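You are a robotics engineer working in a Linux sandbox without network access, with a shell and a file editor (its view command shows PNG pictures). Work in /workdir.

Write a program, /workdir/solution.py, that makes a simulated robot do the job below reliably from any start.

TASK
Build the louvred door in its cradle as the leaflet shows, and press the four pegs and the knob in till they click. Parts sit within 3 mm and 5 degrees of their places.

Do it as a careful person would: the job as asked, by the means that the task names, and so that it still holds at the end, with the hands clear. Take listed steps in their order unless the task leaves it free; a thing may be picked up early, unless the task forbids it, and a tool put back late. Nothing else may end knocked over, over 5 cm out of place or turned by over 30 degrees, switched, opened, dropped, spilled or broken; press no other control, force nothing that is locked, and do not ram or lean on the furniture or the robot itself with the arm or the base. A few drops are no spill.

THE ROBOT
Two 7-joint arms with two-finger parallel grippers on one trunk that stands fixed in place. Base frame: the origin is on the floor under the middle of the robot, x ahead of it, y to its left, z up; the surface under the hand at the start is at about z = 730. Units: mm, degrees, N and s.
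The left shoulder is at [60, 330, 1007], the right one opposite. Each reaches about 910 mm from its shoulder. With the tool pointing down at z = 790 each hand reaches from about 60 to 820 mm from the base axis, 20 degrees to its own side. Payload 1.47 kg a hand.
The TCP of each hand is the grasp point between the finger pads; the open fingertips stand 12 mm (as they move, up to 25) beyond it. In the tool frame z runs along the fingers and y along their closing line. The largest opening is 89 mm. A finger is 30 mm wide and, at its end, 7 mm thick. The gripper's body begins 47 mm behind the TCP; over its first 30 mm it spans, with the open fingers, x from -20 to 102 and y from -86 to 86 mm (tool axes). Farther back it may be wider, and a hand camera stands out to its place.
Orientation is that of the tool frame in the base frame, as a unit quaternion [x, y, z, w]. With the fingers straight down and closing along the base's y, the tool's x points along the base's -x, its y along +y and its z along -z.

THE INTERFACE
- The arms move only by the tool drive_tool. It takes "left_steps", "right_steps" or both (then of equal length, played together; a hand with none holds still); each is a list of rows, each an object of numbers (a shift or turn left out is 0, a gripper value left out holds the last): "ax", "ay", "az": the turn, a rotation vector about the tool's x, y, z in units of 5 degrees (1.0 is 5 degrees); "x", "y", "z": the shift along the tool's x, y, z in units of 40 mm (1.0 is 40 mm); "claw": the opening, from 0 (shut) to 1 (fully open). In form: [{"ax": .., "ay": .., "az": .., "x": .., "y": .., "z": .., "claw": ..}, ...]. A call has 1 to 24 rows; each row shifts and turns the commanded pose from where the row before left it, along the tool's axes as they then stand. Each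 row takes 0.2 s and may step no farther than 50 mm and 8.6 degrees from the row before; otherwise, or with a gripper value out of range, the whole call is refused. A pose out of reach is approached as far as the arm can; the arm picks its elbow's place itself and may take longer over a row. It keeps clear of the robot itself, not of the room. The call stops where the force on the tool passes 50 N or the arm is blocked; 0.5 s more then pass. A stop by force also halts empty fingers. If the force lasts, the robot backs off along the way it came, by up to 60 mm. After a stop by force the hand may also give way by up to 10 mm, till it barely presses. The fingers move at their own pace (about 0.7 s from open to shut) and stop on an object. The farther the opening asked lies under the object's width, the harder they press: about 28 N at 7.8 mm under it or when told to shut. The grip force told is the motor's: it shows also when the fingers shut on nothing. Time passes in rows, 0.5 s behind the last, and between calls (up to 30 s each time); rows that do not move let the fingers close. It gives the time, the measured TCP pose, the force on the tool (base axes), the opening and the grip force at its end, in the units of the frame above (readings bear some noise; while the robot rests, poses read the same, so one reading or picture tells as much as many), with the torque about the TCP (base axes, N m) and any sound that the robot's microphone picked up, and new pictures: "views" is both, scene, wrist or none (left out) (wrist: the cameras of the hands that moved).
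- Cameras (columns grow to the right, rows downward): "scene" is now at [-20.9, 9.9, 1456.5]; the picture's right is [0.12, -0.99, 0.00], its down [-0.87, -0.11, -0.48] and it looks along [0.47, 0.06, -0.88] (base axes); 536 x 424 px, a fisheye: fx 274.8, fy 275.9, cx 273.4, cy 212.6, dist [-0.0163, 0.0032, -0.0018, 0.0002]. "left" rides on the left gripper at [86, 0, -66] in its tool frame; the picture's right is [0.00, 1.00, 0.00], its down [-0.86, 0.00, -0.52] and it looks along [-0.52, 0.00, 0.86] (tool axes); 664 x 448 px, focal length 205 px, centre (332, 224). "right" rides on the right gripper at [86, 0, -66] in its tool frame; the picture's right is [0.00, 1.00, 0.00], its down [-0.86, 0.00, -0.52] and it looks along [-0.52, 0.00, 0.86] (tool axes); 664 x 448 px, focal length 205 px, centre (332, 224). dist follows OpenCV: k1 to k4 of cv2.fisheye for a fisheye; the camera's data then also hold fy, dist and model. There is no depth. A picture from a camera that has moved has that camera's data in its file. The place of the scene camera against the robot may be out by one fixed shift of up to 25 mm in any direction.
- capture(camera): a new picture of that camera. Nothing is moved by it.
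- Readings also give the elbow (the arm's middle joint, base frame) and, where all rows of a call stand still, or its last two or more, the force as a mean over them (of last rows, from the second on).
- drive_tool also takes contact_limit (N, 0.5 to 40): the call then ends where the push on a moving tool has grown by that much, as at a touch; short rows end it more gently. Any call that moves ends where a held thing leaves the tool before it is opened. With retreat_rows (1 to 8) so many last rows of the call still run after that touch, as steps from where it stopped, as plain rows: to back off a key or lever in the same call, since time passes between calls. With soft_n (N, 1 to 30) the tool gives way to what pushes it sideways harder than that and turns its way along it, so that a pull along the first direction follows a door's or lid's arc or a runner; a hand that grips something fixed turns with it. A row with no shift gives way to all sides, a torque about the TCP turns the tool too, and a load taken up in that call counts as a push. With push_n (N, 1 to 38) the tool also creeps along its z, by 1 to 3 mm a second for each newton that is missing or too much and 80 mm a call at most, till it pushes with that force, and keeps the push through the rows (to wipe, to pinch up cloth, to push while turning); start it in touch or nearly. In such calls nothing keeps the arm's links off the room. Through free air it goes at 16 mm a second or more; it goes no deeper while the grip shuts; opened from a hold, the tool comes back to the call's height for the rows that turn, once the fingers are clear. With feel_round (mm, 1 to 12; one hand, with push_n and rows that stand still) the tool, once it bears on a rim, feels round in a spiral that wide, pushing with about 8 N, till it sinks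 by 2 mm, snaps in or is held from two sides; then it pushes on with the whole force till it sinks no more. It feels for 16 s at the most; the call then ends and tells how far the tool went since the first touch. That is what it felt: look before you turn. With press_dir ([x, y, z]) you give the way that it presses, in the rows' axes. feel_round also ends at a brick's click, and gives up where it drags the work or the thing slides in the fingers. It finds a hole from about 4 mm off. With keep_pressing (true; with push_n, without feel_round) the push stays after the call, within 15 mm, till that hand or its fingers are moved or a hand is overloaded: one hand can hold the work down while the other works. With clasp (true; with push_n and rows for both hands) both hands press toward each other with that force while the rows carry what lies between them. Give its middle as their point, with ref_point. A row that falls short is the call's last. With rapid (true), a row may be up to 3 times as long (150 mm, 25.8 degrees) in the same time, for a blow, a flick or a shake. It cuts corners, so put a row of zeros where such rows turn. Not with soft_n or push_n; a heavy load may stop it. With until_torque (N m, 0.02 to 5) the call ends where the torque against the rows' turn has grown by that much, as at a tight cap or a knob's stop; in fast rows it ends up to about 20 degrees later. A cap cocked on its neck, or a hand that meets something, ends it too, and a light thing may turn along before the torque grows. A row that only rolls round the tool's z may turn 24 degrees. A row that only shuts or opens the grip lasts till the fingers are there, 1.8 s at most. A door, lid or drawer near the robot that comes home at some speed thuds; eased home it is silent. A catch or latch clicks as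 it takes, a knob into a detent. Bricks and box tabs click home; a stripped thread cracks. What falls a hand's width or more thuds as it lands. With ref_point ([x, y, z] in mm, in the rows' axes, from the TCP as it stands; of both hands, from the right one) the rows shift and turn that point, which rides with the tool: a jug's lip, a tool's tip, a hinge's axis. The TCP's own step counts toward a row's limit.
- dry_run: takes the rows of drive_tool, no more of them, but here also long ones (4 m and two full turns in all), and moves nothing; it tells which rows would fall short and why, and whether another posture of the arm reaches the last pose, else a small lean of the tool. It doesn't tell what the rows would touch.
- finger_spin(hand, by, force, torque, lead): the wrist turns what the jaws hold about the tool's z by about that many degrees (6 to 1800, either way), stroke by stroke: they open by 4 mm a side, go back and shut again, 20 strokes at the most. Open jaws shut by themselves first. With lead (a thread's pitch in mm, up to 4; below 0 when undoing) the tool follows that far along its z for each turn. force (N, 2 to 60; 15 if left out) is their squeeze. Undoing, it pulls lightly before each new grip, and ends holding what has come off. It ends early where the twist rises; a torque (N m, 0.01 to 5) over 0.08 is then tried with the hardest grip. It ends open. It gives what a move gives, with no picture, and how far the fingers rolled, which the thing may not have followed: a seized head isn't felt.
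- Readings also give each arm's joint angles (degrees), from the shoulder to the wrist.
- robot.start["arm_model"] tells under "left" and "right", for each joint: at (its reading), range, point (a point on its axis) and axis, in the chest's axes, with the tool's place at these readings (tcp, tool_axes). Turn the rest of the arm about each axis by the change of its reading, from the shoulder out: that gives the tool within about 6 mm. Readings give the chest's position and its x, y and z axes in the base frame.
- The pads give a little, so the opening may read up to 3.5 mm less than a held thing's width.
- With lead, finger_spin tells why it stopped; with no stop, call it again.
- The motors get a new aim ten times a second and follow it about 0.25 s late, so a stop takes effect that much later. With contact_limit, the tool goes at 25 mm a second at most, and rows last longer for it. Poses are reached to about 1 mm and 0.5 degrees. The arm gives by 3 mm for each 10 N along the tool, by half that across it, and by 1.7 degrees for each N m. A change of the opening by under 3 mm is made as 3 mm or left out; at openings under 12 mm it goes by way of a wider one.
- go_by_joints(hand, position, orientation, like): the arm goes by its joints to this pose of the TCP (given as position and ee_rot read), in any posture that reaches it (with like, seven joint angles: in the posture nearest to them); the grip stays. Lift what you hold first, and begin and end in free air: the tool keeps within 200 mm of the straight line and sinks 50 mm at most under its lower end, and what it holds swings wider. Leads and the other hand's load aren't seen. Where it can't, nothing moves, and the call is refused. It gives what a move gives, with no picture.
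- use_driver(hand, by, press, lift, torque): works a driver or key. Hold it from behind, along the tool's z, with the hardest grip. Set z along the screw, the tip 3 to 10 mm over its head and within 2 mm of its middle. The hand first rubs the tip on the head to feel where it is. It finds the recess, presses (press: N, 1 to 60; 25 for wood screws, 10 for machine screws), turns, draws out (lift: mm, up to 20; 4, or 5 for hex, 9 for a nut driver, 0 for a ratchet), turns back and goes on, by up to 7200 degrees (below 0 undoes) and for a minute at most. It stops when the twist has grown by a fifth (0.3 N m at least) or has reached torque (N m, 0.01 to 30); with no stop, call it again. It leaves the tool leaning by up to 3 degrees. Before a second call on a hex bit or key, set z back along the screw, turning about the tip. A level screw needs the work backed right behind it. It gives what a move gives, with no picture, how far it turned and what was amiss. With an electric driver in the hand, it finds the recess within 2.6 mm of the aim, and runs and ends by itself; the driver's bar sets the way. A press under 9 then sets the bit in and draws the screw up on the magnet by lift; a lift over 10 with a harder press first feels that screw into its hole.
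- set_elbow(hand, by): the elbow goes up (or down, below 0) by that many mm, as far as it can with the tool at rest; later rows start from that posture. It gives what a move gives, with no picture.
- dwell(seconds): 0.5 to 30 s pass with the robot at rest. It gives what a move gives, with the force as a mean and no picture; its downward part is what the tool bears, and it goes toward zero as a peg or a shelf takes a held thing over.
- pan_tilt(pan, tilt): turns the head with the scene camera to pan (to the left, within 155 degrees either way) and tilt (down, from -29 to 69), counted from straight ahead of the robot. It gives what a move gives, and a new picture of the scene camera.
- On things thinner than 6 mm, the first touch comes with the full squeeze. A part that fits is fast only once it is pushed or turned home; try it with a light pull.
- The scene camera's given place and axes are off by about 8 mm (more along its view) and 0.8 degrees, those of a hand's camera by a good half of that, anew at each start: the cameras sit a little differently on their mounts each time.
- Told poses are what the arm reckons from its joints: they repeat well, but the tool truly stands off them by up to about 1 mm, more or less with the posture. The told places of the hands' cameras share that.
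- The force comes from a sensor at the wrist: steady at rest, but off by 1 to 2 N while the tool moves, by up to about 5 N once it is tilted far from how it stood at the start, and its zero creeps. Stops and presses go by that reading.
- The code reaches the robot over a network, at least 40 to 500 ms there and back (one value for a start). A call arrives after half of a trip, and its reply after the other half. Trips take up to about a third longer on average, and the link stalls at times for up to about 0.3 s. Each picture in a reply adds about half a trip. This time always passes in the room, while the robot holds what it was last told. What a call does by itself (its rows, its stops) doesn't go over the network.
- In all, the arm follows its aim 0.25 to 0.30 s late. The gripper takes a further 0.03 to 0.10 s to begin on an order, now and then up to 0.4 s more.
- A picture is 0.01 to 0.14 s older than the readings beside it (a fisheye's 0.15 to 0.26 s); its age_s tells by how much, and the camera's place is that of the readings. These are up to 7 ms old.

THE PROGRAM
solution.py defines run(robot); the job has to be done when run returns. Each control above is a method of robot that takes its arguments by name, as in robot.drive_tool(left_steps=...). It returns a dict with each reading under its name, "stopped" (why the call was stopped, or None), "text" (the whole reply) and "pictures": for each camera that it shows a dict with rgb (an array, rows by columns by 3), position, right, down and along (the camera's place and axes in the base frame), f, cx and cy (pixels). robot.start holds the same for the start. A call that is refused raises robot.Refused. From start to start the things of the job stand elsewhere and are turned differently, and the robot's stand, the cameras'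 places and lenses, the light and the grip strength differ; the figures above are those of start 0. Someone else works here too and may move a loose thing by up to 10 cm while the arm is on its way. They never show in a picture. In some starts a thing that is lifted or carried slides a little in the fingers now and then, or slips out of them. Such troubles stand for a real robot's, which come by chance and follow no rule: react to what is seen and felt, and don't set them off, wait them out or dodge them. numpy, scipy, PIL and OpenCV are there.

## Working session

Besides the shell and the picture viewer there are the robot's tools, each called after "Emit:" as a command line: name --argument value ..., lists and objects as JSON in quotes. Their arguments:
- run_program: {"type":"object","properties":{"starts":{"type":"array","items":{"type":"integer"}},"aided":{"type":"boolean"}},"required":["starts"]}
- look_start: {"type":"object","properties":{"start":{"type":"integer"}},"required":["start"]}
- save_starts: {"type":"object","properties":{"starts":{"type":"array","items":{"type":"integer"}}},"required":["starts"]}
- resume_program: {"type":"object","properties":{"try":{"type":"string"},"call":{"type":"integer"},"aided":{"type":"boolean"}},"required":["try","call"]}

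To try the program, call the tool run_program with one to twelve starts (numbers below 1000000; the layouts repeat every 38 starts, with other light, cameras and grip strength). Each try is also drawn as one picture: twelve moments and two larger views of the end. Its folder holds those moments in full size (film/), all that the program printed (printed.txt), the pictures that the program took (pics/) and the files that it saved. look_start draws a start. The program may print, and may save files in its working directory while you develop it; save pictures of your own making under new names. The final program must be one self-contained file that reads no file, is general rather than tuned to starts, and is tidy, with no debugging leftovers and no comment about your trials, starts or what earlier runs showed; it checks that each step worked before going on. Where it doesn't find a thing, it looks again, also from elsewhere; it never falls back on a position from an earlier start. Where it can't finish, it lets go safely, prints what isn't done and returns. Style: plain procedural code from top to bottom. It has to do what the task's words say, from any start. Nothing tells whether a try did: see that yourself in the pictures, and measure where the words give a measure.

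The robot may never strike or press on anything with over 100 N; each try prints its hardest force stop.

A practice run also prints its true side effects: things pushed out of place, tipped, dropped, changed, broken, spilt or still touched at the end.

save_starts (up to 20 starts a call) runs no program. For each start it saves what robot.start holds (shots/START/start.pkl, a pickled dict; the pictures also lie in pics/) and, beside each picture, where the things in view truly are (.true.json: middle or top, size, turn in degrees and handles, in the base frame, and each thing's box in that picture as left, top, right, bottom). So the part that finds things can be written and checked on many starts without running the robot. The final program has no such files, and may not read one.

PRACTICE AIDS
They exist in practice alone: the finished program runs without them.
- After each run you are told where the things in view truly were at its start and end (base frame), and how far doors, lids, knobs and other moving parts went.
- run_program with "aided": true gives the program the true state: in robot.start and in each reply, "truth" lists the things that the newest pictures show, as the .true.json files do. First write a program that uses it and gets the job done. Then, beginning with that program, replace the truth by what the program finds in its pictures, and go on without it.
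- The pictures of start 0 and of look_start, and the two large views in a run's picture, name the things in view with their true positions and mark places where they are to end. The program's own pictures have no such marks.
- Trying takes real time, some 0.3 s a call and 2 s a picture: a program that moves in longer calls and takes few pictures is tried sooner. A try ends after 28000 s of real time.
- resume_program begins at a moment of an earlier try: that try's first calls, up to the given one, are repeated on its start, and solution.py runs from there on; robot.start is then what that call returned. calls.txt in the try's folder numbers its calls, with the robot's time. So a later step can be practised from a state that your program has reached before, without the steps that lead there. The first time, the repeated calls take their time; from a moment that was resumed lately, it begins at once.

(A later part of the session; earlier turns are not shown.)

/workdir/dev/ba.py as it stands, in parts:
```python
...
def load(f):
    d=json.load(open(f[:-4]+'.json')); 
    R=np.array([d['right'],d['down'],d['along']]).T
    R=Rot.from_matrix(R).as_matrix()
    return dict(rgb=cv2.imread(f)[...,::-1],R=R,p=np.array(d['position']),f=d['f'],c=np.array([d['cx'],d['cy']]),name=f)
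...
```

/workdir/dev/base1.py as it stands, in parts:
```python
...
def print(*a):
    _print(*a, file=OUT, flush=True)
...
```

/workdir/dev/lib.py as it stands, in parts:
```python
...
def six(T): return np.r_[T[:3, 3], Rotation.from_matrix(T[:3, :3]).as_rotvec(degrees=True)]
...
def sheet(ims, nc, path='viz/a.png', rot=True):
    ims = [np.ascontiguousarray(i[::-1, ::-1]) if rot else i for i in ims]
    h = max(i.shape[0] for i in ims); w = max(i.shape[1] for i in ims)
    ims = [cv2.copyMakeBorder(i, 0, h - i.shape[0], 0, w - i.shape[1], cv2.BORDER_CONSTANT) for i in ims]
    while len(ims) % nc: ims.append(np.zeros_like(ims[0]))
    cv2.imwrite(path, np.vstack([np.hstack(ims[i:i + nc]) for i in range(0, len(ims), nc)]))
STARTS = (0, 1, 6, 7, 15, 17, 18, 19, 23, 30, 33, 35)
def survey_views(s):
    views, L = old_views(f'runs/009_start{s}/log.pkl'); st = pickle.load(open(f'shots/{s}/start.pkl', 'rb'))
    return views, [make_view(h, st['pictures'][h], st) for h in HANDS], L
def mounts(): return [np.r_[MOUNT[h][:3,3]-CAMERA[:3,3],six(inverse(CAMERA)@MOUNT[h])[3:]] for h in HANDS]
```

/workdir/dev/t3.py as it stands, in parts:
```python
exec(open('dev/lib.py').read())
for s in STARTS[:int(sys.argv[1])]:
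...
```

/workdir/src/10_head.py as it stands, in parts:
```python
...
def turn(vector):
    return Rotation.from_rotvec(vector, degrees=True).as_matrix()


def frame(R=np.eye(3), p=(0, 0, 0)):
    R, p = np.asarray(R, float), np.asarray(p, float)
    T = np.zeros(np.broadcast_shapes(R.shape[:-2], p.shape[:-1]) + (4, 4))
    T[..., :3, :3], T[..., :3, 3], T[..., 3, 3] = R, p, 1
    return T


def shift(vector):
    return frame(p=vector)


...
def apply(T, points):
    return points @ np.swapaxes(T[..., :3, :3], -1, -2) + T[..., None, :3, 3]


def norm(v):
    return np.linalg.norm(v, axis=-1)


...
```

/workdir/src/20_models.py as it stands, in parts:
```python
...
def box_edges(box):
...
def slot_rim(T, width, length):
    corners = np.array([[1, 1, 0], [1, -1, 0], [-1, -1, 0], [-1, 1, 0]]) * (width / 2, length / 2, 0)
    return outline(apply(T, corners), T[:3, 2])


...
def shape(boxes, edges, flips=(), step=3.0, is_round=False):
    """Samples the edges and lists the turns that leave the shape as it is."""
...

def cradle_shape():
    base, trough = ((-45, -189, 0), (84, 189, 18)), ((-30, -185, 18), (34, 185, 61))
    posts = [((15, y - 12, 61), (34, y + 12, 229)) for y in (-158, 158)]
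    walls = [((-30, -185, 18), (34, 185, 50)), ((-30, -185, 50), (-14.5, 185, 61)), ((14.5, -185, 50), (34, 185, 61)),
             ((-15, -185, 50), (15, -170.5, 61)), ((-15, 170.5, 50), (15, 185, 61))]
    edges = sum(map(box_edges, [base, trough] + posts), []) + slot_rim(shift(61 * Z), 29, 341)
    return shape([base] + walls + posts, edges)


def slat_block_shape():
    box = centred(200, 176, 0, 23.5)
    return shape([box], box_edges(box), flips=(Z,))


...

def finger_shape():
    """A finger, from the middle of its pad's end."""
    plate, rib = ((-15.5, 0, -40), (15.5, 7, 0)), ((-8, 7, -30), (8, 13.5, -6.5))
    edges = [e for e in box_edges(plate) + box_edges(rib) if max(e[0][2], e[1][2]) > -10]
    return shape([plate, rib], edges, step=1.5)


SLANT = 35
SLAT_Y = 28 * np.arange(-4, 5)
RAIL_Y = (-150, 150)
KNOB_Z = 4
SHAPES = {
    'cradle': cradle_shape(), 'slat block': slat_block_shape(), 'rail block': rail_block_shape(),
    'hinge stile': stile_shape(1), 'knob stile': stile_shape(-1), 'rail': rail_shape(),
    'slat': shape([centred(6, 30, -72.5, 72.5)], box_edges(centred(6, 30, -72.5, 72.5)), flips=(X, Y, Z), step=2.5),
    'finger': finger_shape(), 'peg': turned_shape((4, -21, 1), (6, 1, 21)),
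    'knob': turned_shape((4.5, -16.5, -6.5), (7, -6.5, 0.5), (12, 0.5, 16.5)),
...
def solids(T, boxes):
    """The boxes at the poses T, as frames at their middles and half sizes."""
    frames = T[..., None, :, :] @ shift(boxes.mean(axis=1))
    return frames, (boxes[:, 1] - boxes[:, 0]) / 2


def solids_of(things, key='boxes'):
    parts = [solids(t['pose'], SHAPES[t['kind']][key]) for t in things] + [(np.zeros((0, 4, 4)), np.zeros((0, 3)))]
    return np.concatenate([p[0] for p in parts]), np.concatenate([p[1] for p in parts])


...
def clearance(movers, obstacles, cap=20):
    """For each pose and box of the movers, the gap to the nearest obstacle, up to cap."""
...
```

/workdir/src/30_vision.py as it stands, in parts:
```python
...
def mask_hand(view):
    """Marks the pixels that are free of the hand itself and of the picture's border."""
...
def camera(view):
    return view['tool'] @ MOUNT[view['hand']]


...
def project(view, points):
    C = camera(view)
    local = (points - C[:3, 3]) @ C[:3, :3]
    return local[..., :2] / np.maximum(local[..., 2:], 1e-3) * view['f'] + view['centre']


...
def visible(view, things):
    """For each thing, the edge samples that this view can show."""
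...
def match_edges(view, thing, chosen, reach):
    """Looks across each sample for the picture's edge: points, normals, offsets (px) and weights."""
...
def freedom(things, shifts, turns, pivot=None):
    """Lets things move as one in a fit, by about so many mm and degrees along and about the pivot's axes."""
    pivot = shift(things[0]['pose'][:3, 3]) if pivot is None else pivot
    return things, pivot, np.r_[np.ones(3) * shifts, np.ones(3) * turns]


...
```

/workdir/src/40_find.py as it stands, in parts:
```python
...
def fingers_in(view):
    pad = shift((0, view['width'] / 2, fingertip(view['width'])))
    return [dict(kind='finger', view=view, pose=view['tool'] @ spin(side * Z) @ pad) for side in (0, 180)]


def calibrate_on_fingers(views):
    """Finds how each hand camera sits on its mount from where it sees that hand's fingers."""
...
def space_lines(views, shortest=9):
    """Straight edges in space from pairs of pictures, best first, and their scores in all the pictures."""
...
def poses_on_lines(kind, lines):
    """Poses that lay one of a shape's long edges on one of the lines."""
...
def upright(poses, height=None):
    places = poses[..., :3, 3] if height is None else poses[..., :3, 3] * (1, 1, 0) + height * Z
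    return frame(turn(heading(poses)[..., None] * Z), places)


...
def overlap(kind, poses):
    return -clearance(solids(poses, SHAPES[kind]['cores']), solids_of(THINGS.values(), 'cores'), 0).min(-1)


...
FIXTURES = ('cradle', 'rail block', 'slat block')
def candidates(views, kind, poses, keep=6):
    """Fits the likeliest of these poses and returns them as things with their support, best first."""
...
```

View /workdir/viz/a.png

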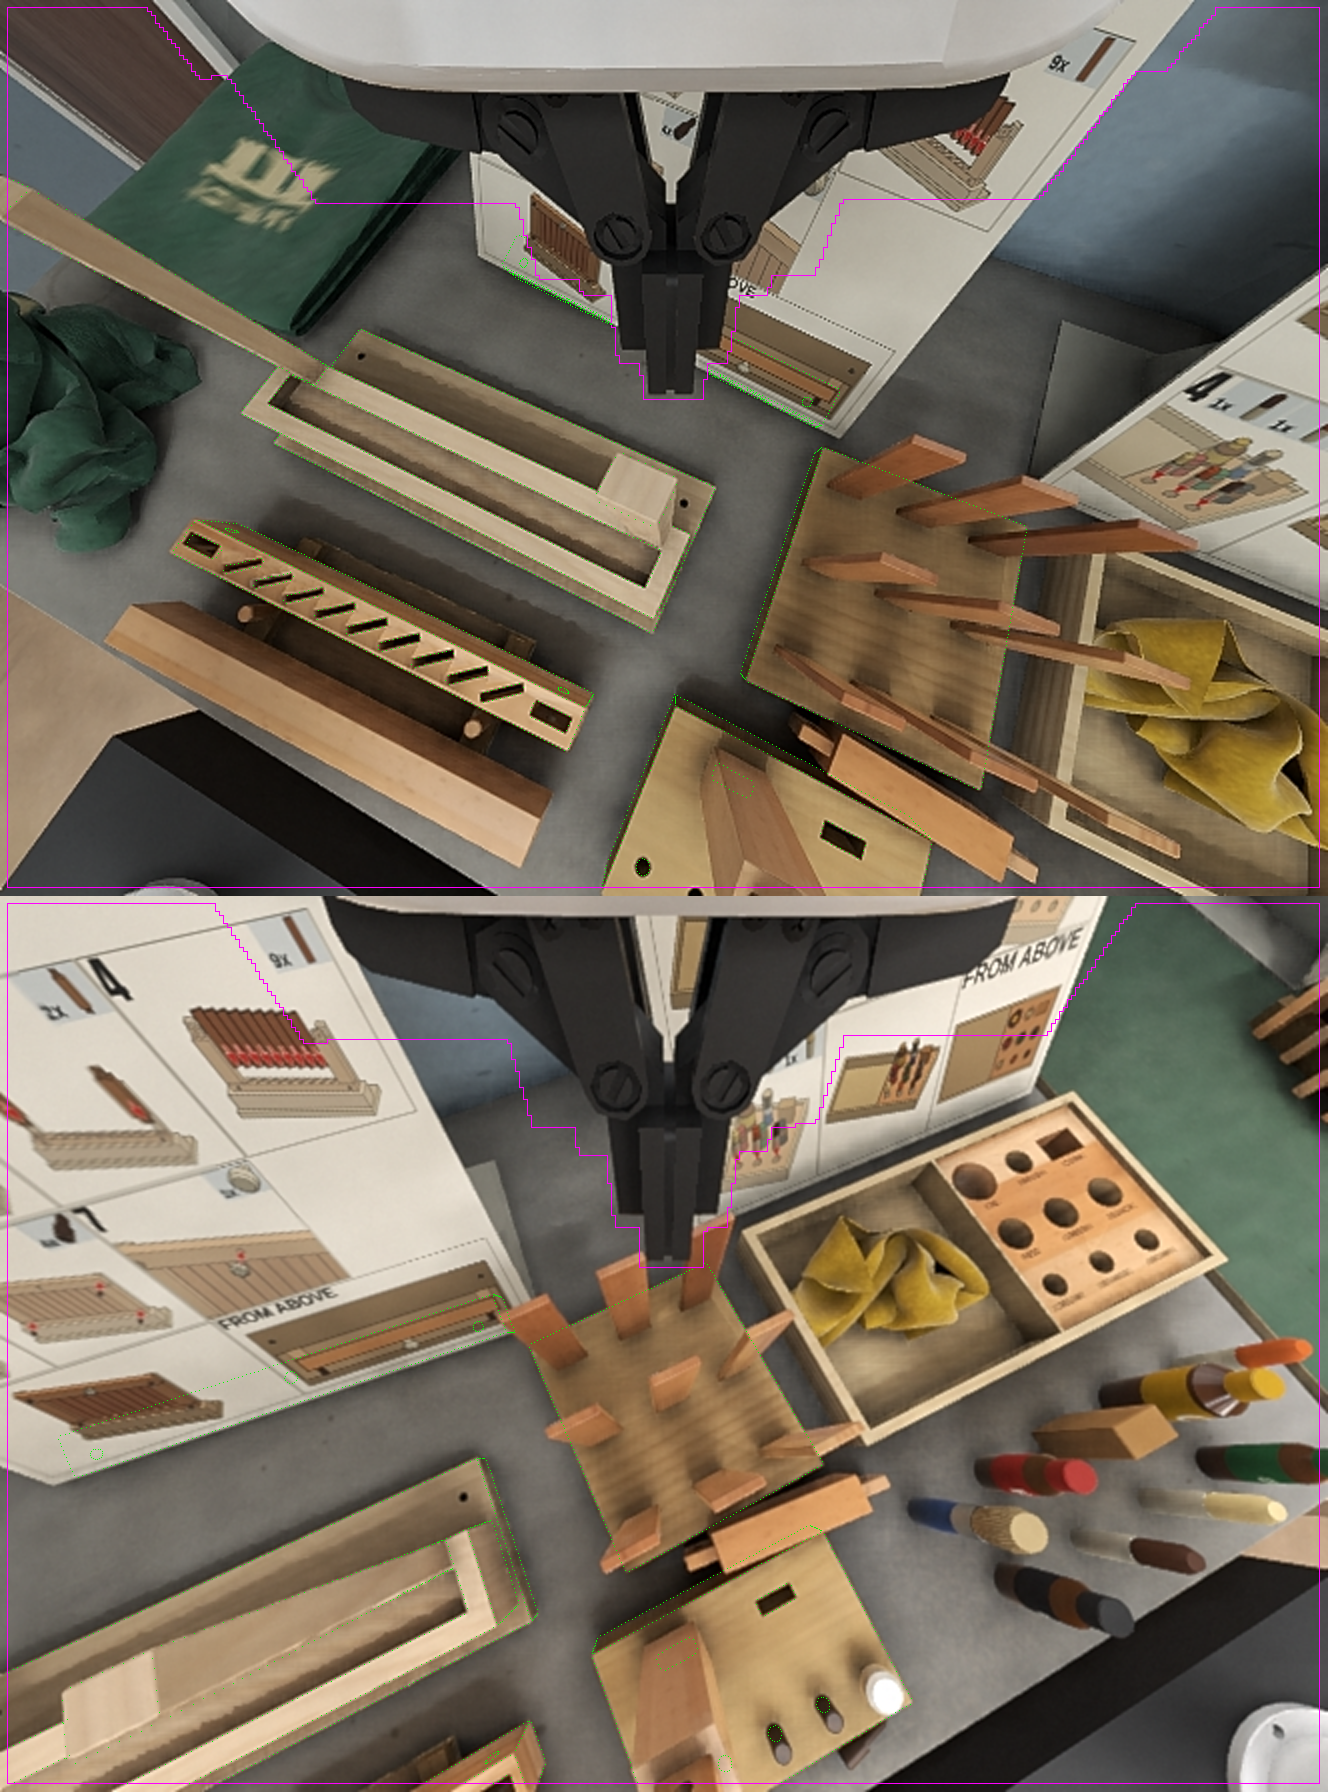

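```bash
cd /workdir; cat >> dev/lib.py <<'E'
def edge_index(model):
    e = model['edges']; out = []; P = model['points']
    step = 1.5 if (model['round'] or model is SHAPES['finger']) else None
    for st in (3.0, 2.5, 1.5, 2.0):
        c = np.maximum(1, norm(e[:, 1] - e[:, 0]) // st).astype(int)
        if c.sum() == len(P): return np.repeat(np.arange(len(e)), c)
def edge_obs(views, thing, acc, key=None, reach=2.5):
    model = SHAPES[thing['kind']]; idx = edge_index(model)
    for v in views:
        c = visible(v, [thing])[0]
        if len(c) < 3: continue
        points, across, offset, weight = match_edges(v, thing, c, reach); C = camera(v)
        local = (points - C[:3, 3]) @ C[:3, :3]
        pull = np.c_[across, -np.sum(across * local[:, :2], 1) / local[:, 2]] * v['f'] / local[:, 2:] @ C[:3, :3].T @ thing['pose'][:3, :3]
        acc.setdefault(key or thing['kind'], []).append(np.c_[idx[c], pull, offset, weight])
def edge_report(acc, key, kind=None, minlen=5, minn=30):
    A = np.concatenate(acc[key]); model = SHAPES[kind or key]
    for k, e in enumerate(model['edges']):
        a = A[A[:, 0] == k]
        if len(a) < minn or norm(e[1] - e[0]) < minlen: continue
        x = np.zeros(3)
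        for sc in (2, 1, .5, .4, .4):
            w = a[:, 5] / (1 + ((a[:, 4] - a[:, 1:4] @ x) / sc) ** 2)
            H = a[:, 1:4].T @ (w[:, None] * a[:, 1:4]); x = np.linalg.solve(H + 0.004 * np.trace(H) * np.eye(3) + 1e-9 * np.eye(3), a[:, 1:4].T @ (w * a[:, 4]))
        r = a[:, 4] - a[:, 1:4] @ x; ev = np.linalg.eigvalsh(H)
        print(key, ' '.join(f'{a_:g}' if abs(a_ - b_) < .01 else f'{a_:.0f}..{b_:.0f}' for a_, b_ in zip(e[0].round(1), e[1].round(1))), 'off', x.round(1), f'n={len(a)} sup={np.mean(np.sqrt(a[:,5])*(abs(r)<.8)):.2f} c={ev[1]/max(ev[2],1e-9):.2f}')
def truth_things(T):
    out = {}
    for i, t in enumerate(T):
        k = {'louvre slat': 'slat', 'tenoned rail': 'rail', 'walnut peg': 'peg'}.get(t['name'], t['name'])
        if 'stile' in k: out[k] = dict(kind=k, pose=frame(turn(((t['yaw'] + 180) % 180 - 90) * Z), t['centre']))
        elif t['tilt'] == 0: out[f'{k} {i}'] = dict(kind=k, pose=frame(turn((t['yaw'] + 90) * Z), t['centre']))
    return out
E
cat > dev/t4.py <<'E'
exec(open('dev/lib.py').read())
acc={}; keep={}
for s in STARTS:
    THINGS.clear(); views,op,L=survey_views(s)
    calibrate_on_fingers(op+[views[0],views[4],views[6],views[9]]); [mask_hand(v) for v in views]
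    THINGS.update(truth_things(L[0][1]['truth']))
    fit(views,[freedom([t],(1,1,0.05),(0.1,0.1,1)) for t in THINGS.values()],(5,4,3,2,1.5),calibrate=True)
    lines,sc=space_lines(views,25)
    for kind in FIXTURES: THINGS[kind]=candidates(views,kind,poses_on_lines(kind,lines),2)[0]; THINGS[kind]['pose']=upright(THINGS[kind]['pose'],TABLE)
    fit(views,[freedom([t],(1,1,0.02),(0.01,0.01,1)) for k,t in THINGS.items()],calibrate=True)
    print(s,mounts(),[six(THINGS[k]['pose'])[[0,1,5]].round(1) for k in FIXTURES])
    for t in THINGS.values(): edge_obs(views,t,acc)
    for v in views+op:
        for i,f in enumerate(fingers_in(v)): edge_obs([v],f,acc,f"f{i}{'o' if v['width']>50 else 's'}",3)
pickle.dump(acc,open('dev/acc.pkl','wb'))
for k in ('cradle','rail block','slat block'): edge_report(acc,k,minlen=15,minn=200)
for k in ('f0o','f1o','f0s','f1s'): edge_report(acc,k,'finger')
E
python dev/t4.py
```

```text
0 [array([-7.03,  4.03,  7.13, -0.28, -0.16, -0.57]), array([-2.93,  1.78, -2.64,  0.08,  0.36,  0.19])] [array([495. , 210.1,  -0. ]), array([ 795.6,   11.7, -173.3]), array([157.7, 109.5,  89.9])]
1 [array([-1.9 ,  2.36,  1.96,  0.17,  0.29, -0.63]), array([ 4.28,  4.37, -2.46, -0.11, -0.09,  0.26])] [array([594.6, 160.4,   0. ]), array([284. ,  59.1,  -0.2]), array([882.9, 163.7, -84.3])]
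6 [array([ 0.06,  1.39, -0.83, -0.32,  0.22,  0.19]), array([ 6.17,  1.9 ,  3.15,  0.23, -0.36,  0.1 ])] [array([444.7, 310. ,  -0. ]), array([692.2, 123. , 174.5]), array([ 532. , -229.5,  -88.5])]
7 [array([ 4.77, -3.15,  2.65,  0.19, -0.04,  0.33]), array([ 1.29,  1.66, -1.51,  0.06, -0.13,  0.22])] [array([595. , 160.4,   0. ]), array([ 488.9, -194.3,    0. ]), array([256. ,  50.5,  89.8])]
15 [array([ 3.39,  7.52, -8.28, -0.18,  0.18, -0.07]), array([-0.55, -3.23,  0.19, -0.08, -0.18,  0.  ])] [array([545. , 160.1,   0. ]), array([234.7,  31.1,  -0. ]), array([ 828.2,   32.7, -177.1])]
17 [array([ 0.25,  1.2 , -3.72, -0.03,  0.18,  0.27]), array([-0.36,  0.96, -2.87, -0.08, -0.26,  0.26])] [array([595.5, 260.3,   0.1]), array([ 654.3, -285.5,   90.1]), array([ 429.5, -260.6,   90.1])]
18 [array([ 5.54,  4.74,  0.95, -0.44,  0.88,  0.18]), array([ 5.89, -3.19, -5.5 ,  0.3 , -0.14,  0.18])] [array([544.9, 159.9,   0. ]), array([234.6, 106.5,   0. ]), array([842.2, -72.1, -94.9])]
19 [array([-0.45,  2.14, -0.43, -0.04,  0.42,  0.32]), array([ 6.54,  0.49, -8.91, -0.29,  0.02, -0.3 ])] [array([545.1, 110.2,   0. ]), array([ 442.5, -209.9,  179.9]), array([828.6,  99.8, -88.8])]
23 [array([ 1.31, -4.1 , -3.62,  0.01, -0.32, -0.19]), array([-3.46,  0.07, -0.47,  0.05, -0.18, -0.24])] [array([495.1, 159.6,   0. ]), array([ 418.7, -363.4,   11.4]), array([771.7, 179.9, -90.7])]
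30 [array([ 2.52, -1.79, -5.81, -0.37,  0.09,  0.03]), array([-2.05, -3.  ,  1.39,  0.08,  0.09,  0.13])] [array([545.1, 260.2,   0.1]), array([ 602. , -274.7,   90. ]), array([207.2,   8.9,  90.1])]
33 [array([-1.09, -1.49,  3.24, -0.11, -0.3 ,  0.43]), array([ 4.2 , -2.54, -3.53, -0.36,  0.6 ,  0.09])] [array([494.9, 260.1,  -0. ]), array([ 560.2, -274.8,   89.9]), array([800.7, 113.3,  96.3])]
35 [array([  4.33,  -2.05, -10.8 ,  -0.13,  -0.18,   0.09]), array([ 5.61,  1.12, -8.55,  0.22, -0.34,  0.57])] [array([544.9, 160.1,   0. ]), array([234.6, -61.7,   0. ]), array([216.6, 243. ,  89.8])]
cradle -45..84 -189 0 off [-0.   0.7 -1.7] n=1730 sup=0.52 c=0.03
cradle -45..84 -189 18 off [ 0. -1. -1.] n=3529 sup=0.82 c=0.27
cradle -45..84 189 18 off [-0.   0.5 -0.5] n=1368 sup=0.75 c=0.09
cradle -45 -189..189 0 off [-0.  -0.   0.3] n=9446 sup=0.96 c=0.03
cradle -45 -189..189 18 off [-0.6  0.  -1.3] n=14841 sup=0.71 c=0.08
cradle 84 -189..189 18 off [ 0.9  0.  -1.4] n=12922 sup=0.98 c=0.05
cradle -45 -189 0..18 off [ 0.2 -0.9 -0. ] n=639 sup=0.79 c=0.41
cradle -45 189 0..18 off [ 0.2  0.5 -0. ] n=308 sup=0.88 c=0.19
cradle 84 -189 0..18 off [ 0.8 -0.1 -0. ] n=252 sup=0.66 c=0.14
cradle -30..34 -185 18 off [-0.   0.2 -0.1] n=888 sup=0.62 c=0.04
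cradle -30..34 -185 61 off [ 0.  -0.1  0.3] n=2723 sup=0.99 c=0.39
cradle -30..34 185 61 off [-0.   0.2  0.3] n=1207 sup=0.99 c=0.08
cradle -30 -185..185 18 off [-0.3 -0.   0.7] n=9813 sup=0.99 c=0.03
cradle 34 -185..185 18 off [-0.3  0.  -0. ] n=217 sup=0.96 c=0.00
cradle -30 -185..185 61 off [-0.4 -0.  -0.1] n=13726 sup=0.83 c=0.09
cradle 34 -185..185 61 off [-0.1  0.   0.2] n=10652 sup=0.97 c=0.07
cradle -30 -185 18..61 off [ 0.  -0.1 -0. ] n=1582 sup=0.91 c=0.51
cradle -30 185 18..61 off [-0.   0.1 -0. ] n=687 sup=0.99 c=0.23
cradle 34 -185 18..61 off [-0.3  0.5  0. ] n=664 sup=0.72 c=0.14
cradle 15..34 -170 61 off [-0.   0.1  1. ] n=323 sup=0.85 c=0.04
cradle 15..34 -170 229 off [0.  0.1 0.4] n=385 sup=0.89 c=0.66
cradle 15..34 -146 61 off [ 0.  -0.1  1. ] n=366 sup=0.92 c=0.04
cradle 15..34 -146 229 off [ 0.  -0.1  0.5] n=368 sup=0.83 c=0.54
cradle 15 -170..-146 61 off [ 1.3 -0.   1. ] n=939 sup=0.50 c=0.04
cradle 15 -170..-146 229 off [ 0.9 -0.   0. ] n=536 sup=0.76 c=0.25
cradle 34 -170..-146 229 off [-0.2 -0.   0.4] n=469 sup=0.84 c=0.16
cradle 15 -170 61..229 off [ 1.1  0.  -0. ] n=5662 sup=0.79 c=0.66
cradle 15 -146 61..229 off [ 1.2 -0.1 -0. ] n=5740 sup=0.85 c=0.68
cradle 34 -170 61..229 off [-0.2  0.5 -0. ] n=2617 sup=0.89 c=0.15
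cradle 34 -146 61..229 off [-0.1 -0.6 -0. ] n=2840 sup=0.83 c=0.23
cradle 15..34 146 61 off [0.  0.6 0.4] n=362 sup=0.78 c=0.03
cradle 15 146..170 61 off [ 1.3 -0.   1.5] n=454 sup=0.58 c=0.04
cradle 15 146..170 229 off [0.8 0.  0.1] n=202 sup=0.75 c=0.17
cradle 15 146 61..229 off [ 1.1 -0.   0. ] n=2748 sup=0.74 c=0.68
cradle 15 170 61..229 off [ 1.  -0.3 -0. ] n=1896 sup=0.92 c=0.33
cradle 34 146 61..229 off [-0.3  0.3 -0. ] n=2031 sup=0.99 c=0.11
cradle 34 170 61..229 off [ 0.2 -0.8  0. ] n=241 sup=0.85 c=0.16
cradle -14..14 170.5 61 off [ 0.  -0.1  0.7] n=664 sup=1.00 c=0.08
cradle 14.5 170..-170 61 off [-0.3 -0.   0.4] n=12285 sup=0.92 c=0.08
cradle 14..-14 -170.5 61 off [-0.   0.2  0.7] n=1253 sup=1.00 c=0.40
cradle -14.5 -170..170 61 off [0.3 0.  0.4] n=12571 sup=1.00 c=0.08
rail block -60..60 -95 0 off [-0.  -0.1  0.2] n=778 sup=0.39 c=0.07
rail block -60..60 -95 30 off [ 0.  -0.1 -0.3] n=3172 sup=0.21 c=0.43
rail block -60..60 95 0 off [0.  0.  0.2] n=1617 sup=0.51 c=0.05
rail block -60..60 95 30 off [-0.  -0.  -0.3] n=3643 sup=0.38 c=0.31
rail block -60 -95..95 0 off [3.1 0.  0.4] n=290 sup=0.31 c=0.00
rail block 60 -95..95 0 off [0.4 0.  0.6] n=3524 sup=0.75 c=0.04
rail block -60 -95..95 30 off [-0.1 -0.  -0.3] n=4610 sup=0.25 c=0.10
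rail block 60 -95..95 30 off [-0.2 -0.  -0.2] n=6091 sup=0.43 c=0.18
rail block -60 -95 0..30 off [-1.   0.1 -0. ] n=220 sup=0.36 c=0.33
rail block -60 95 0..30 off [-1. -1.  0.] n=371 sup=0.13 c=0.27
rail block 60 -95 0..30 off [-0.8 -0.2  0. ] n=564 sup=0.11 c=0.41
rail block 60 95 0..30 off [-0.1  0.1  0. ] n=805 sup=0.34 c=0.74
rail block 40.5 -26..-54 30 off [-0.7  0.  -1.3] n=828 sup=0.17 c=0.18
rail block 29.5 -54..-26 30 off [ 0.7  0.  -0.3] n=810 sup=0.25 c=0.12
rail block 40.5 54..26 30 off [0.3 0.  0.3] n=870 sup=0.11 c=0.15
rail block 29.5 26..54 30 off [1.1 0.  0.1] n=884 sup=0.19 c=0.09
slat block -100..100 -88 0 off [-0.  -0.4  0.5] n=4051 sup=0.79 c=0.04
slat block -100..100 -88 23.5 off [-0.   0.5 -2.1] n=6264 sup=0.29 c=0.16
slat block -100..100 88 0 off [-0.   0.5  0.9] n=883 sup=0.93 c=0.05
slat block -100..100 88 23.5 off [-0.   0.1 -0.5] n=4336 sup=0.22 c=0.43
slat block -100 -88..88 0 off [-0.2  0.   0.7] n=1015 sup=0.12 c=0.03
slat block 100 -88..88 0 off [0.5 0.  0.9] n=1761 sup=0.39 c=0.03
slat block -100 -88..88 23.5 off [-0.  -0.  -0.2] n=4347 sup=0.19 c=0.30
slat block 100 -88..88 23.5 off [ 0.2  0.  -1. ] n=4788 sup=0.19 c=0.26
slat block -100 -88 0..24 off [-0.3  0.5 -0. ] n=455 sup=0.23 c=0.48
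slat block 100 -88 0..24 off [0.1 0.  0. ] n=505 sup=0.17 c=0.55
slat block 100 88 0..24 off [0.3 0.7 0. ] n=205 sup=0.18 c=0.57
f0o -16..16 0 0 off [ 0.   0.8 -0.3] n=480 sup=0.61 c=0.00
f0o 15.5 0..7 0 off [-0.6  0.  -0.3] n=96 sup=0.08 c=0.00
f0o -15.5 0 -40..0 off [ 0.2  0.5 -0. ] n=624 sup=0.75 c=0.00
f0o 15.5 0 -40..0 off [-0.1 -0.2  0. ] n=624 sup=0.61 c=0.00
f0o 15.5 7 -40..0 off [ 0.3  0.3 -0. ] n=624 sup=0.62 c=0.00
f0o 8 7..14 -6.5 off [-0.8 -0.   0.2] n=30 sup=0.04 c=0.00
f0o 8 13.5 -30..-6 off [ 0.2  0.3 -0. ] n=360 sup=0.62 c=0.00
f1o -16..16 0 0 off [ 0.   0.7 -0.5] n=480 sup=0.71 c=0.00
f1o -15.5 0..7 0 off [ 0.7  0.  -0.4] n=96 sup=0.14 c=0.00
f1o -15.5 0 -40..0 off [ 0.1 -0.2 -0. ] n=624 sup=0.51 c=0.00
f1o -15.5 7 -40..0 off [-0.2  0.5  0. ] n=624 sup=0.68 c=0.00
f1o 15.5 0 -40..0 off [-0.1  0.6  0. ] n=624 sup=0.76 c=0.00
f1o -8 7..14 -6.5 off [-1.   0.   0.9] n=30 sup=0.07 c=0.00
f1o -8 13.5 -30..-6 off [ 0.1  0.5 -0. ] n=360 sup=0.64 c=0.00
f0s 15.5 0..7 0 off [-1.1  0.  -0.7] n=576 sup=0.45 c=0.00
f0s 15.5 0 -40..0 off [-0.2 -0.6 -0. ] n=3744 sup=0.34 c=0.00
f0s 15.5 7 -40..0 off [ 0.  -0.8  0. ] n=3744 sup=0.74 c=0.00
f0s 8 7..14 -6.5 off [ 0.  -0.   0.1] n=576 sup=0.11 c=0.00
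f0s 8 7 -30..-6 off [ 0.2 -0.4  0. ] n=1260 sup=0.67 c=0.00
f0s 8 13.5 -30..-6 off [ 0.  -0.5  0. ] n=2160 sup=0.65 c=0.00
f1s -15.5 0..7 0 off [ 1.1 -0.  -0.6] n=576 sup=0.36 c=0.00
f1s -15.5 0 -40..0 off [ 0.2  0.6 -0. ] n=3744 sup=0.34 c=0.00
f1s -15.5 7 -40..0 off [-0.  -0.9  0. ] n=3744 sup=0.71 c=0.00
f1s -8 7..14 -6.5 off [ 0.  0. -0.] n=576 sup=0.13 c=0.00
f1s -8 7 -30..-6 off [-0.  -0.5  0. ] n=810 sup=0.85 c=0.00
f1s -8 13.5 -30..-6 off [ 0.2 -0.5  0. ] n=2160 sup=0.68 c=0.00
```

```bash
cd /workdir; python - <<'E'
s=open('src/20_models.py').read()
a=s.index('def cradle_shape'); b=s.index('def slat_block_shape')
s=s[:a]+'''def cradle_shape():
    base, trough = ((-45, -190, 0), (85, 190, 16.3)), ((-30, -185, 16.3), (34, 185, 61.3))
    posts = [((16, y - 12, 61.3), (34, y + 12, 229.3)) for y in (-158, 158)]
    walls = [((-30, -185, 16), (34, 185, 50)), ((-30, -185, 50), (-14.3, 185, 61)), ((14.3, -185, 50), (34, 185, 61)),
             ((-15, -185, 50), (15, -170.5, 61)), ((-15, 170.5, 50), (15, 185, 61))]
    edges = sum(map(box_edges, [base, trough] + posts), []) + slot_rim(shift(61.3 * Z), 28.6, 340.8)
    return shape([base] + walls + posts, edges)


'''+s[b:]
open('src/20_models.py','w').write(s)
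s=open('src/40_find.py').read()
s=s.replace("""    return -clearance(solids(poses, SHAPES[kind]['cores']), solids_of(THINGS.values(), 'cores'), 0).min(-1)
""","""    \"\"\"How deep a shape at these poses runs into known things. Parts may stand in the blocks.\"\"\"
    others = [t for t in THINGS.values() if 'block' not in kind + t['kind'] or {kind, t['kind']} <= set(FIXTURES)]
    return -clearance(solids(poses, SHAPES[kind]['cores']), solids_of(others, 'cores'), 0).min(-1)
""")
open('src/40_find.py','w').write(s)
E
cat > dev/t4.py <<'E'
exec(open('dev/lib.py').read())
acc={}; keep={}; A=[];B=[];C=[]
def warp(v,o,ax,ay,xr,yr,sc=10):
    xs=np.arange(xr[0],xr[1],1/sc)+0.5/sc; ys=np.arange(yr[0],yr[1],1/sc)+0.5/sc
    uv=project(v,apply(v['tool'],o+xs[None,:,None]*ax+ys[:,None,None]*ay)).astype(np.float32)
    return cv2.remap(v['rgb'],uv[...,0],uv[...,1],cv2.INTER_CUBIC).astype(float)
for s in STARTS:
    THINGS.clear(); views,op,L=survey_views(s)
    calibrate_on_fingers(op+[views[0],views[4],views[6],views[9]]); [mask_hand(v) for v in views]
    THINGS.update(truth_things(L[0][1]['truth']))
    fit(views,[freedom([t],(1,1,0.05),(0.1,0.1,1)) for t in THINGS.values()],(5,4,3,2,1.5),calibrate=True)
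    lines,sc=space_lines(views,25)
    for kind in FIXTURES: THINGS[kind]=candidates(views,kind,poses_on_lines(kind,lines),2)[0]; THINGS[kind]['pose']=upright(THINGS[kind]['pose'],TABLE)
    fit(views,[freedom([t],(1,1,0.02),(0.01,0.01,1)) for k,t in THINGS.items()],calibrate=True)
    print(s,[six(THINGS[k]['pose'])[[0,1,5]].round(1) for k in FIXTURES],views[0]['width'],op[0]['width'])
    keep[s]=(dict(MOUNT),dict(THINGS))
    for t in THINGS.values(): edge_obs(views,t,acc)
    for v in views: A.append(warp(v,15.5*X,Y,Z,(-25,25),(-20,40)))
    for v in op:
        B.append(warp(v,44.4*Y,X,Z,(-25,25),(-35,25))); C.append(warp(v,-44.4*Y,X,Z,(-25,25),(-35,25)))
pickle.dump(keep,open('dev/keep.pkl','wb'))
ims=[]
for M,z0 in ((A,-20),(B,-35),(C,-35)):
    im=(255*(np.mean(M,0)[...,::-1]/200).clip(0,1)**0.7).astype(np.uint8).copy()
    for x in range(-25,25,5):
        for z in range(z0,z0+60,5): cv2.circle(im,((x+25)*10,(z-z0)*10),1,(0,255,255) if x and z else (0,0,255),-1)
    ims.append(im)
sheet(ims,3,rot=False)
for k in ('rail block','slat block'): edge_report(acc,k,minlen=35,minn=1000)
for k in ('rail','slat'): edge_report(acc,k,minlen=15,minn=700)
edge_report(acc,'hinge stile',minlen=100,minn=700)
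E
python dev/t4.py
```

```text
0 [array([494.9, 210. ,  -0. ]), array([ 354.4, -110.1,   -0. ]), array([ 554.7, -108.3, -177.4])] 0.0 88.8
1 [array([594.6, 160.3,   0. ]), array([ 454.1, -159.6,    0. ]), array([ 649.2, -164.7, -180. ])] 0.0 88.9
6 [array([444.7, 310.2,  -0. ]), array([304.2, -10.1,  -0.1]), array([ 502.7,  -42.2, -178.4])] 0.0 88.8
7 [array([595.1, 160.4,   0.1]), array([ 454.2, -159.5,   90.1]), array([ 650.1, -164.9,    0. ])] 0.0 88.8
15 [array([544.8, 160. ,   0.1]), array([ 407.6, -155. ,   -1.2]), array([ 591.9, -160.9,  179.9])] 0.0 88.8
17 [array([595.2, 260.1,   0.1]), array([454.8, -60.3,   0.1]), array([654.8, -87.1,   3.9])] 0.0 88.8
18 [array([544.8, 160. ,   0. ]), array([ 404.6, -160.4,   -0. ]), array([ 604.5, -151.5, -177.6])] 0.0 88.8
19 [array([544.8, 110.1,   0.1]), array([ 404.9, -210.2,    0.1]), array([ 603.9, -201.5, -179.3])] 0.0 88.8
23 [array([494.9, 159.8,   0. ]), array([ 354.7, -160.3,   -0. ]), array([ 549.6, -165.2,    0. ])] 0.0 88.8
30 [array([544.8, 260.3,   0.1]), array([405. , -60.2,   0.1]), array([608. , -90.7,  -0.3])] 0.0 88.8
33 [array([494.9, 260. ,  -0. ]), array([354.3, -60.1,  -0.1]), array([560.5, -70.9, 179.3])] 0.0 88.8
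35 [array([544.7, 160.1,   0. ]), array([ 404.3, -160. ,   -0. ]), array([ 599.5, -165.1, -180. ])] 0.0 88.8
rail block -60..60 -95 30 off [-0.  -0.2 -0.3] n=3208 sup=0.86 c=0.16
rail block -60..60 95 0 off [ 0.  -0.   0.1] n=3011 sup=0.88 c=0.05
rail block -60..60 95 30 off [-0.  -0.  -0.3] n=4807 sup=0.99 c=0.25
rail block -60 -95..95 0 off [-0.1  0.   1.1] n=1390 sup=0.98 c=0.00
rail block 60 -95..95 0 off [-0.1  0.   0.1] n=2334 sup=0.74 c=0.06
rail block -60 -95..95 30 off [-0.2  0.  -0.3] n=6188 sup=0.98 c=0.09
rail block 60 -95..95 30 off [ 0.1 -0.  -0.3] n=5888 sup=0.95 c=0.13
slat block -100..100 -88 0 off [ 0.   0.1 -0.1] n=2959 sup=0.84 c=0.04
slat block -100..100 -88 23.5 off [ 0.  -0.1 -0. ] n=5665 sup=0.96 c=0.29
slat block -100..100 88 0 off [ 0.  -0.2 -0.3] n=1645 sup=0.86 c=0.04
slat block -100..100 88 23.5 off [ 0.   0.1 -0.1] n=4656 sup=0.92 c=0.44
slat block -100 -88..88 0 off [0.1 0.  0.3] n=1103 sup=0.81 c=0.02
slat block 100 -88..88 0 off [-0.3  0.   0. ] n=1878 sup=0.59 c=0.02
slat block -100 -88..88 23.5 off [-0.1 -0.  -0.1] n=3397 sup=0.92 c=0.19
slat block 100 -88..88 23.5 off [0.1 0.  0. ] n=4485 sup=0.88 c=0.12
rail -14..14 -20 60 off [ 0.  -0.  -0.1] n=804 sup=0.81 c=0.49
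rail -14..14 20 -60 off [ 0.  -0.1  0.1] n=934 sup=0.75 c=0.05
rail -14..14 20 60 off [ 0.   0.  -0.2] n=1048 sup=0.88 c=0.30
rail -14 -20..20 -60 off [-0.1  0.   0.6] n=903 sup=0.87 c=0.02
rail 14 -20..20 -60 off [-0.3  0.   0.2] n=771 sup=0.82 c=0.04
rail -14 -20..20 60 off [0.4 0.  0.5] n=1350 sup=0.76 c=0.18
rail 14 -20..20 60 off [-0.2  0.   0. ] n=1371 sup=0.82 c=0.20
rail -14 -20 -60..60 off [ 0.1  0.1 -0. ] n=3127 sup=0.78 c=0.40
rail -14 20 -60..60 off [ 0.2 -0.2 -0. ] n=4423 sup=0.94 c=0.40
rail 14 -20 -60..60 off [-0.1  0.3  0. ] n=3085 sup=0.83 c=0.45
rail 14 20 -60..60 off [-0.2 -0.3 -0. ] n=4505 sup=0.80 c=0.36
rail -5 -14..14 84 off [ 0.1 -0.  -0.2] n=925 sup=0.80 c=0.29
rail 5 -14..14 84 off [-0.3  0.  -0. ] n=960 sup=0.81 c=0.27
slat -3 -15..15 72.5 off [-0.  0. -0.] n=7428 sup=0.91 c=0.13
slat 3 -15..15 72.5 off [-0.1 -0.   0.1] n=7352 sup=0.94 c=0.12
slat -3 -15 -72..72 off [ 0.2  0.1 -0. ] n=30200 sup=0.82 c=0.38
slat -3 15 -72..72 off [ 0.3 -0.1  0. ] n=34193 sup=0.84 c=0.60
slat 3 -15 -72..72 off [-0.2  0.5 -0. ] n=9749 sup=0.80 c=0.20
slat 3 15 -72..72 off [-0.2 -0.6  0. ] n=22756 sup=0.86 c=0.16
hinge stile -14 -170..170 -17 off [-0.2  0.   1. ] n=4484 sup=0.99 c=0.01
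hinge stile 14 -170..170 -17 off [0.3 0.  0.7] n=3483 sup=1.00 c=0.01
hinge stile -14 -170..170 17 off [-0.2 -0.  -0.4] n=11565 sup=0.96 c=0.09
hinge stile 14 -170..170 17 off [ 0.1  0.  -0.2] n=11741 sup=0.99 c=0.10
```

View /workdir/viz/a.png

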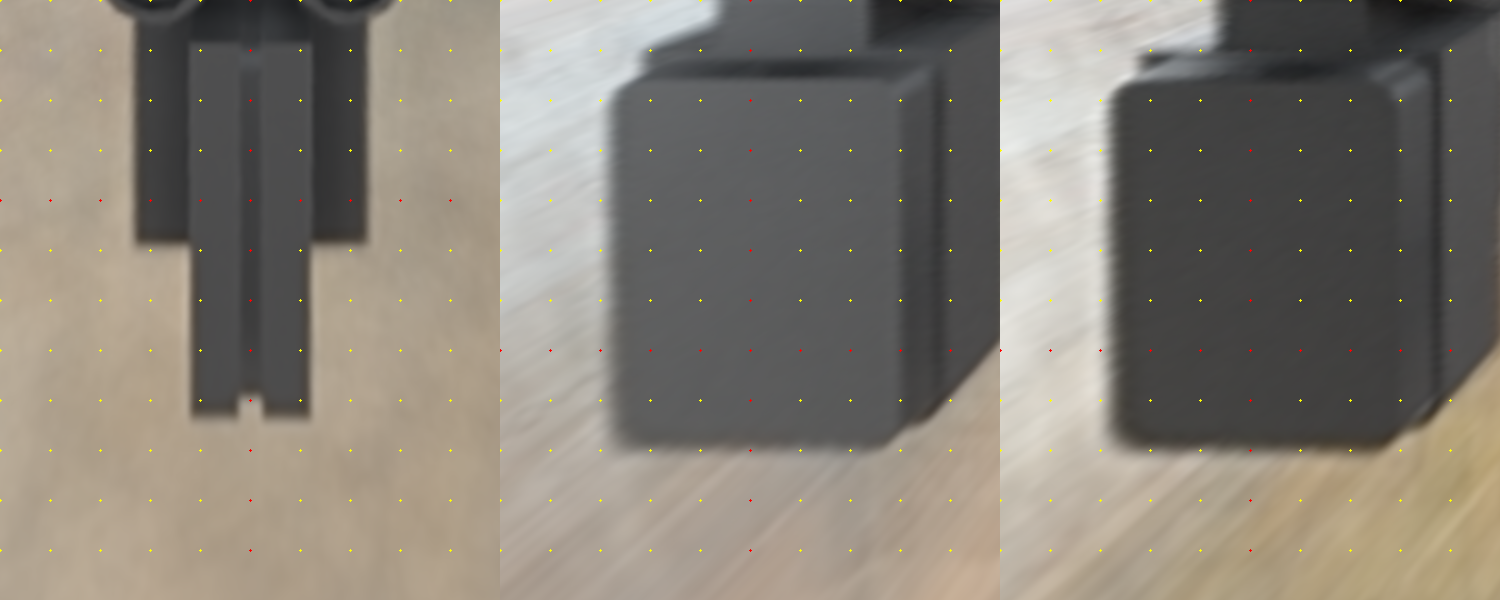

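```bash
cd /workdir; python - <<'E'
s=open('src/20_models.py').read()
a=s.index('def finger_shape'); b=s.index('SLANT = 35')
s=s[:a]+'''def finger_shape():
    """What the camera sees of a finger, from the middle of its pad's end."""
    pad, plate = ((-14.6, 0.25, -38), (14.6, 1.5, -2.1)), ((-15, 1.5, -22), (15, 6.1, -2.1))
    rib = (-8, 6, -35), (8, 12.9, -12.7)
    edges = [e for e in box_edges(pad) if e[0][1] == e[1][1] < 1 and e[1][2] > -10]
    edges += [e for e in box_edges(plate) + box_edges(rib) if e[1][1] > 6 and e[1][2] > -15]
    return shape([pad, plate, rib], edges, step=1.5)


'''+s[b:]
open('src/20_models.py','w').write(s)
E
cat > dev/t5.py <<'E'
exec(open('dev/lib.py').read())
keep=pickle.load(open('dev/keep.pkl','rb')); acc={}; D=[]
for s in STARTS:
    THINGS.clear(); views,op,L=survey_views(s)
    calibrate_on_fingers(op+[views[0],views[4],views[6],views[9]]); m=np.array(mounts())
    MOUNT.update(keep[s][0]); D+=list(m-mounts())
    for v in views+op:
        for i,f in enumerate(fingers_in(v)): edge_obs([v],f,acc,f"f{i}{'o' if v['width']>50 else 's'}",3)
print(np.mean(D,0),np.std(D,0))
for k in ('f0o','f1o','f0s','f1s'): edge_report(acc,k,'finger',minlen=4)
E
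python dev/t5.py
```

```text
[-0.08 -0.12 -0.49  0.02  0.03 -0.05] [0.36 0.36 0.46 0.19 0.14 0.1 ]
f0o -15..15 0.2 -2.1 off [ 0.  -0.1  0.2] n=456 sup=0.83 c=0.00
f0o -14.6 0.2 -38..-2 off [-0. -0.  0.] n=552 sup=0.87 c=0.00
f0o 14.6 0.2 -38..-2 off [ 0.  0. -0.] n=552 sup=0.80 c=0.00
f0o 15 2..6 -2.1 off [0.  0.  0.2] n=72 sup=0.92 c=0.00
f0o 15 6.1 -22..-2 off [0.4 1.3 0. ] n=312 sup=0.56 c=0.00
f0o 8 6..13 -12.7 off [ 0.2  0.  -0.4] n=46 sup=0.06 c=0.00
f0o 8 12.9 -35..-13 off [0.4 0.8 0. ] n=336 sup=0.82 c=0.00
f1o -15..15 0.2 -2.1 off [ 0.  -0.3  0.1] n=456 sup=0.87 c=0.00
f1o -14.6 0.2 -38..-2 off [0.1 0.  0. ] n=552 sup=0.61 c=0.00
f1o 14.6 0.2 -38..-2 off [0.3 0.1 0. ] n=552 sup=0.91 c=0.00
f1o -15 2..6 -2.1 off [-0.1 -0.   0.1] n=72 sup=0.82 c=0.00
f1o -15 6.1 -22..-2 off [-0.5  1.2  0. ] n=312 sup=0.65 c=0.00
f1o -8 6..13 -12.7 off [-0.4 -0.  -0. ] n=44 sup=0.10 c=0.00
f1o -8 12.9 -35..-13 off [-0.3  0.7  0. ] n=336 sup=0.79 c=0.00
f0s 14.6 0.2 -38..-2 off [ 0.1  0.7 -0. ] n=3312 sup=0.65 c=0.00
f0s 15 2..6 -2.1 off [ 0.1 -0.   0.1] n=432 sup=0.85 c=0.00
f0s 15 6.1 -22..-2 off [ 0.1  0.  -0. ] n=1872 sup=0.84 c=0.00
f0s 8 6..13 -12.7 off [ 0.1 -0.   0.5] n=576 sup=0.83 c=0.00
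f0s 8 12.9 -35..-13 off [-0.1  0.1 -0. ] n=2016 sup=0.93 c=0.00
f1s -14.6 0.2 -38..-2 off [ 0.   0.7 -0. ] n=3312 sup=0.73 c=0.00
f1s -15 2..6 -2.1 off [-0.1  0.   0. ] n=432 sup=0.85 c=0.00
f1s -15 6.1 -22..-2 off [-0.1 -0.1  0. ] n=1872 sup=0.85 c=0.00
f1s -8 6..13 -12.7 off [-0.1  0.   0.5] n=576 sup=0.84 c=0.00
f1s -8 12.9 -35..-13 off [0.1 0.  0. ] n=2016 sup=0.92 c=0.00
```

```bash
cd /workdir; cat > dev/t6.py <<'E'
exec(open('dev/lib.py').read())
keep=pickle.load(open('dev/keep.pkl','rb')); ims=[]
for s in STARTS:
    THINGS.clear(); views,op,L=survey_views(s); MOUNT.update(keep[s][0]); THINGS.update(keep[s][1]); [mask_hand(v) for v in views]
    B=THINGS['rail block']['pose'][:3,3]
    row=[]
    for k in (6,8,9):
        v=views[k]; xs=B[0]+np.arange(135,-125,-1.); ys=B[1]+np.arange(125,-150,-1.)
        P=np.stack(np.broadcast_arrays(xs[:,None],ys[None],738.),-1); uv=project(v,P).astype(np.float32)
        im=cv2.remap(v['rgb'],uv[...,0],uv[...,1],cv2.INTER_CUBIC)[...,::-1]
        im=(255*(im/220).clip(0,1)**0.7).astype(np.uint8)
        row.append(im)
    cv2.putText(row[0],str(s),(3,15),0,0.5,(0,255,255)); ims.append(np.hstack(row))
sheet(ims,2,rot=False)
E
python dev/t6.py
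```

```text
(no output)
```

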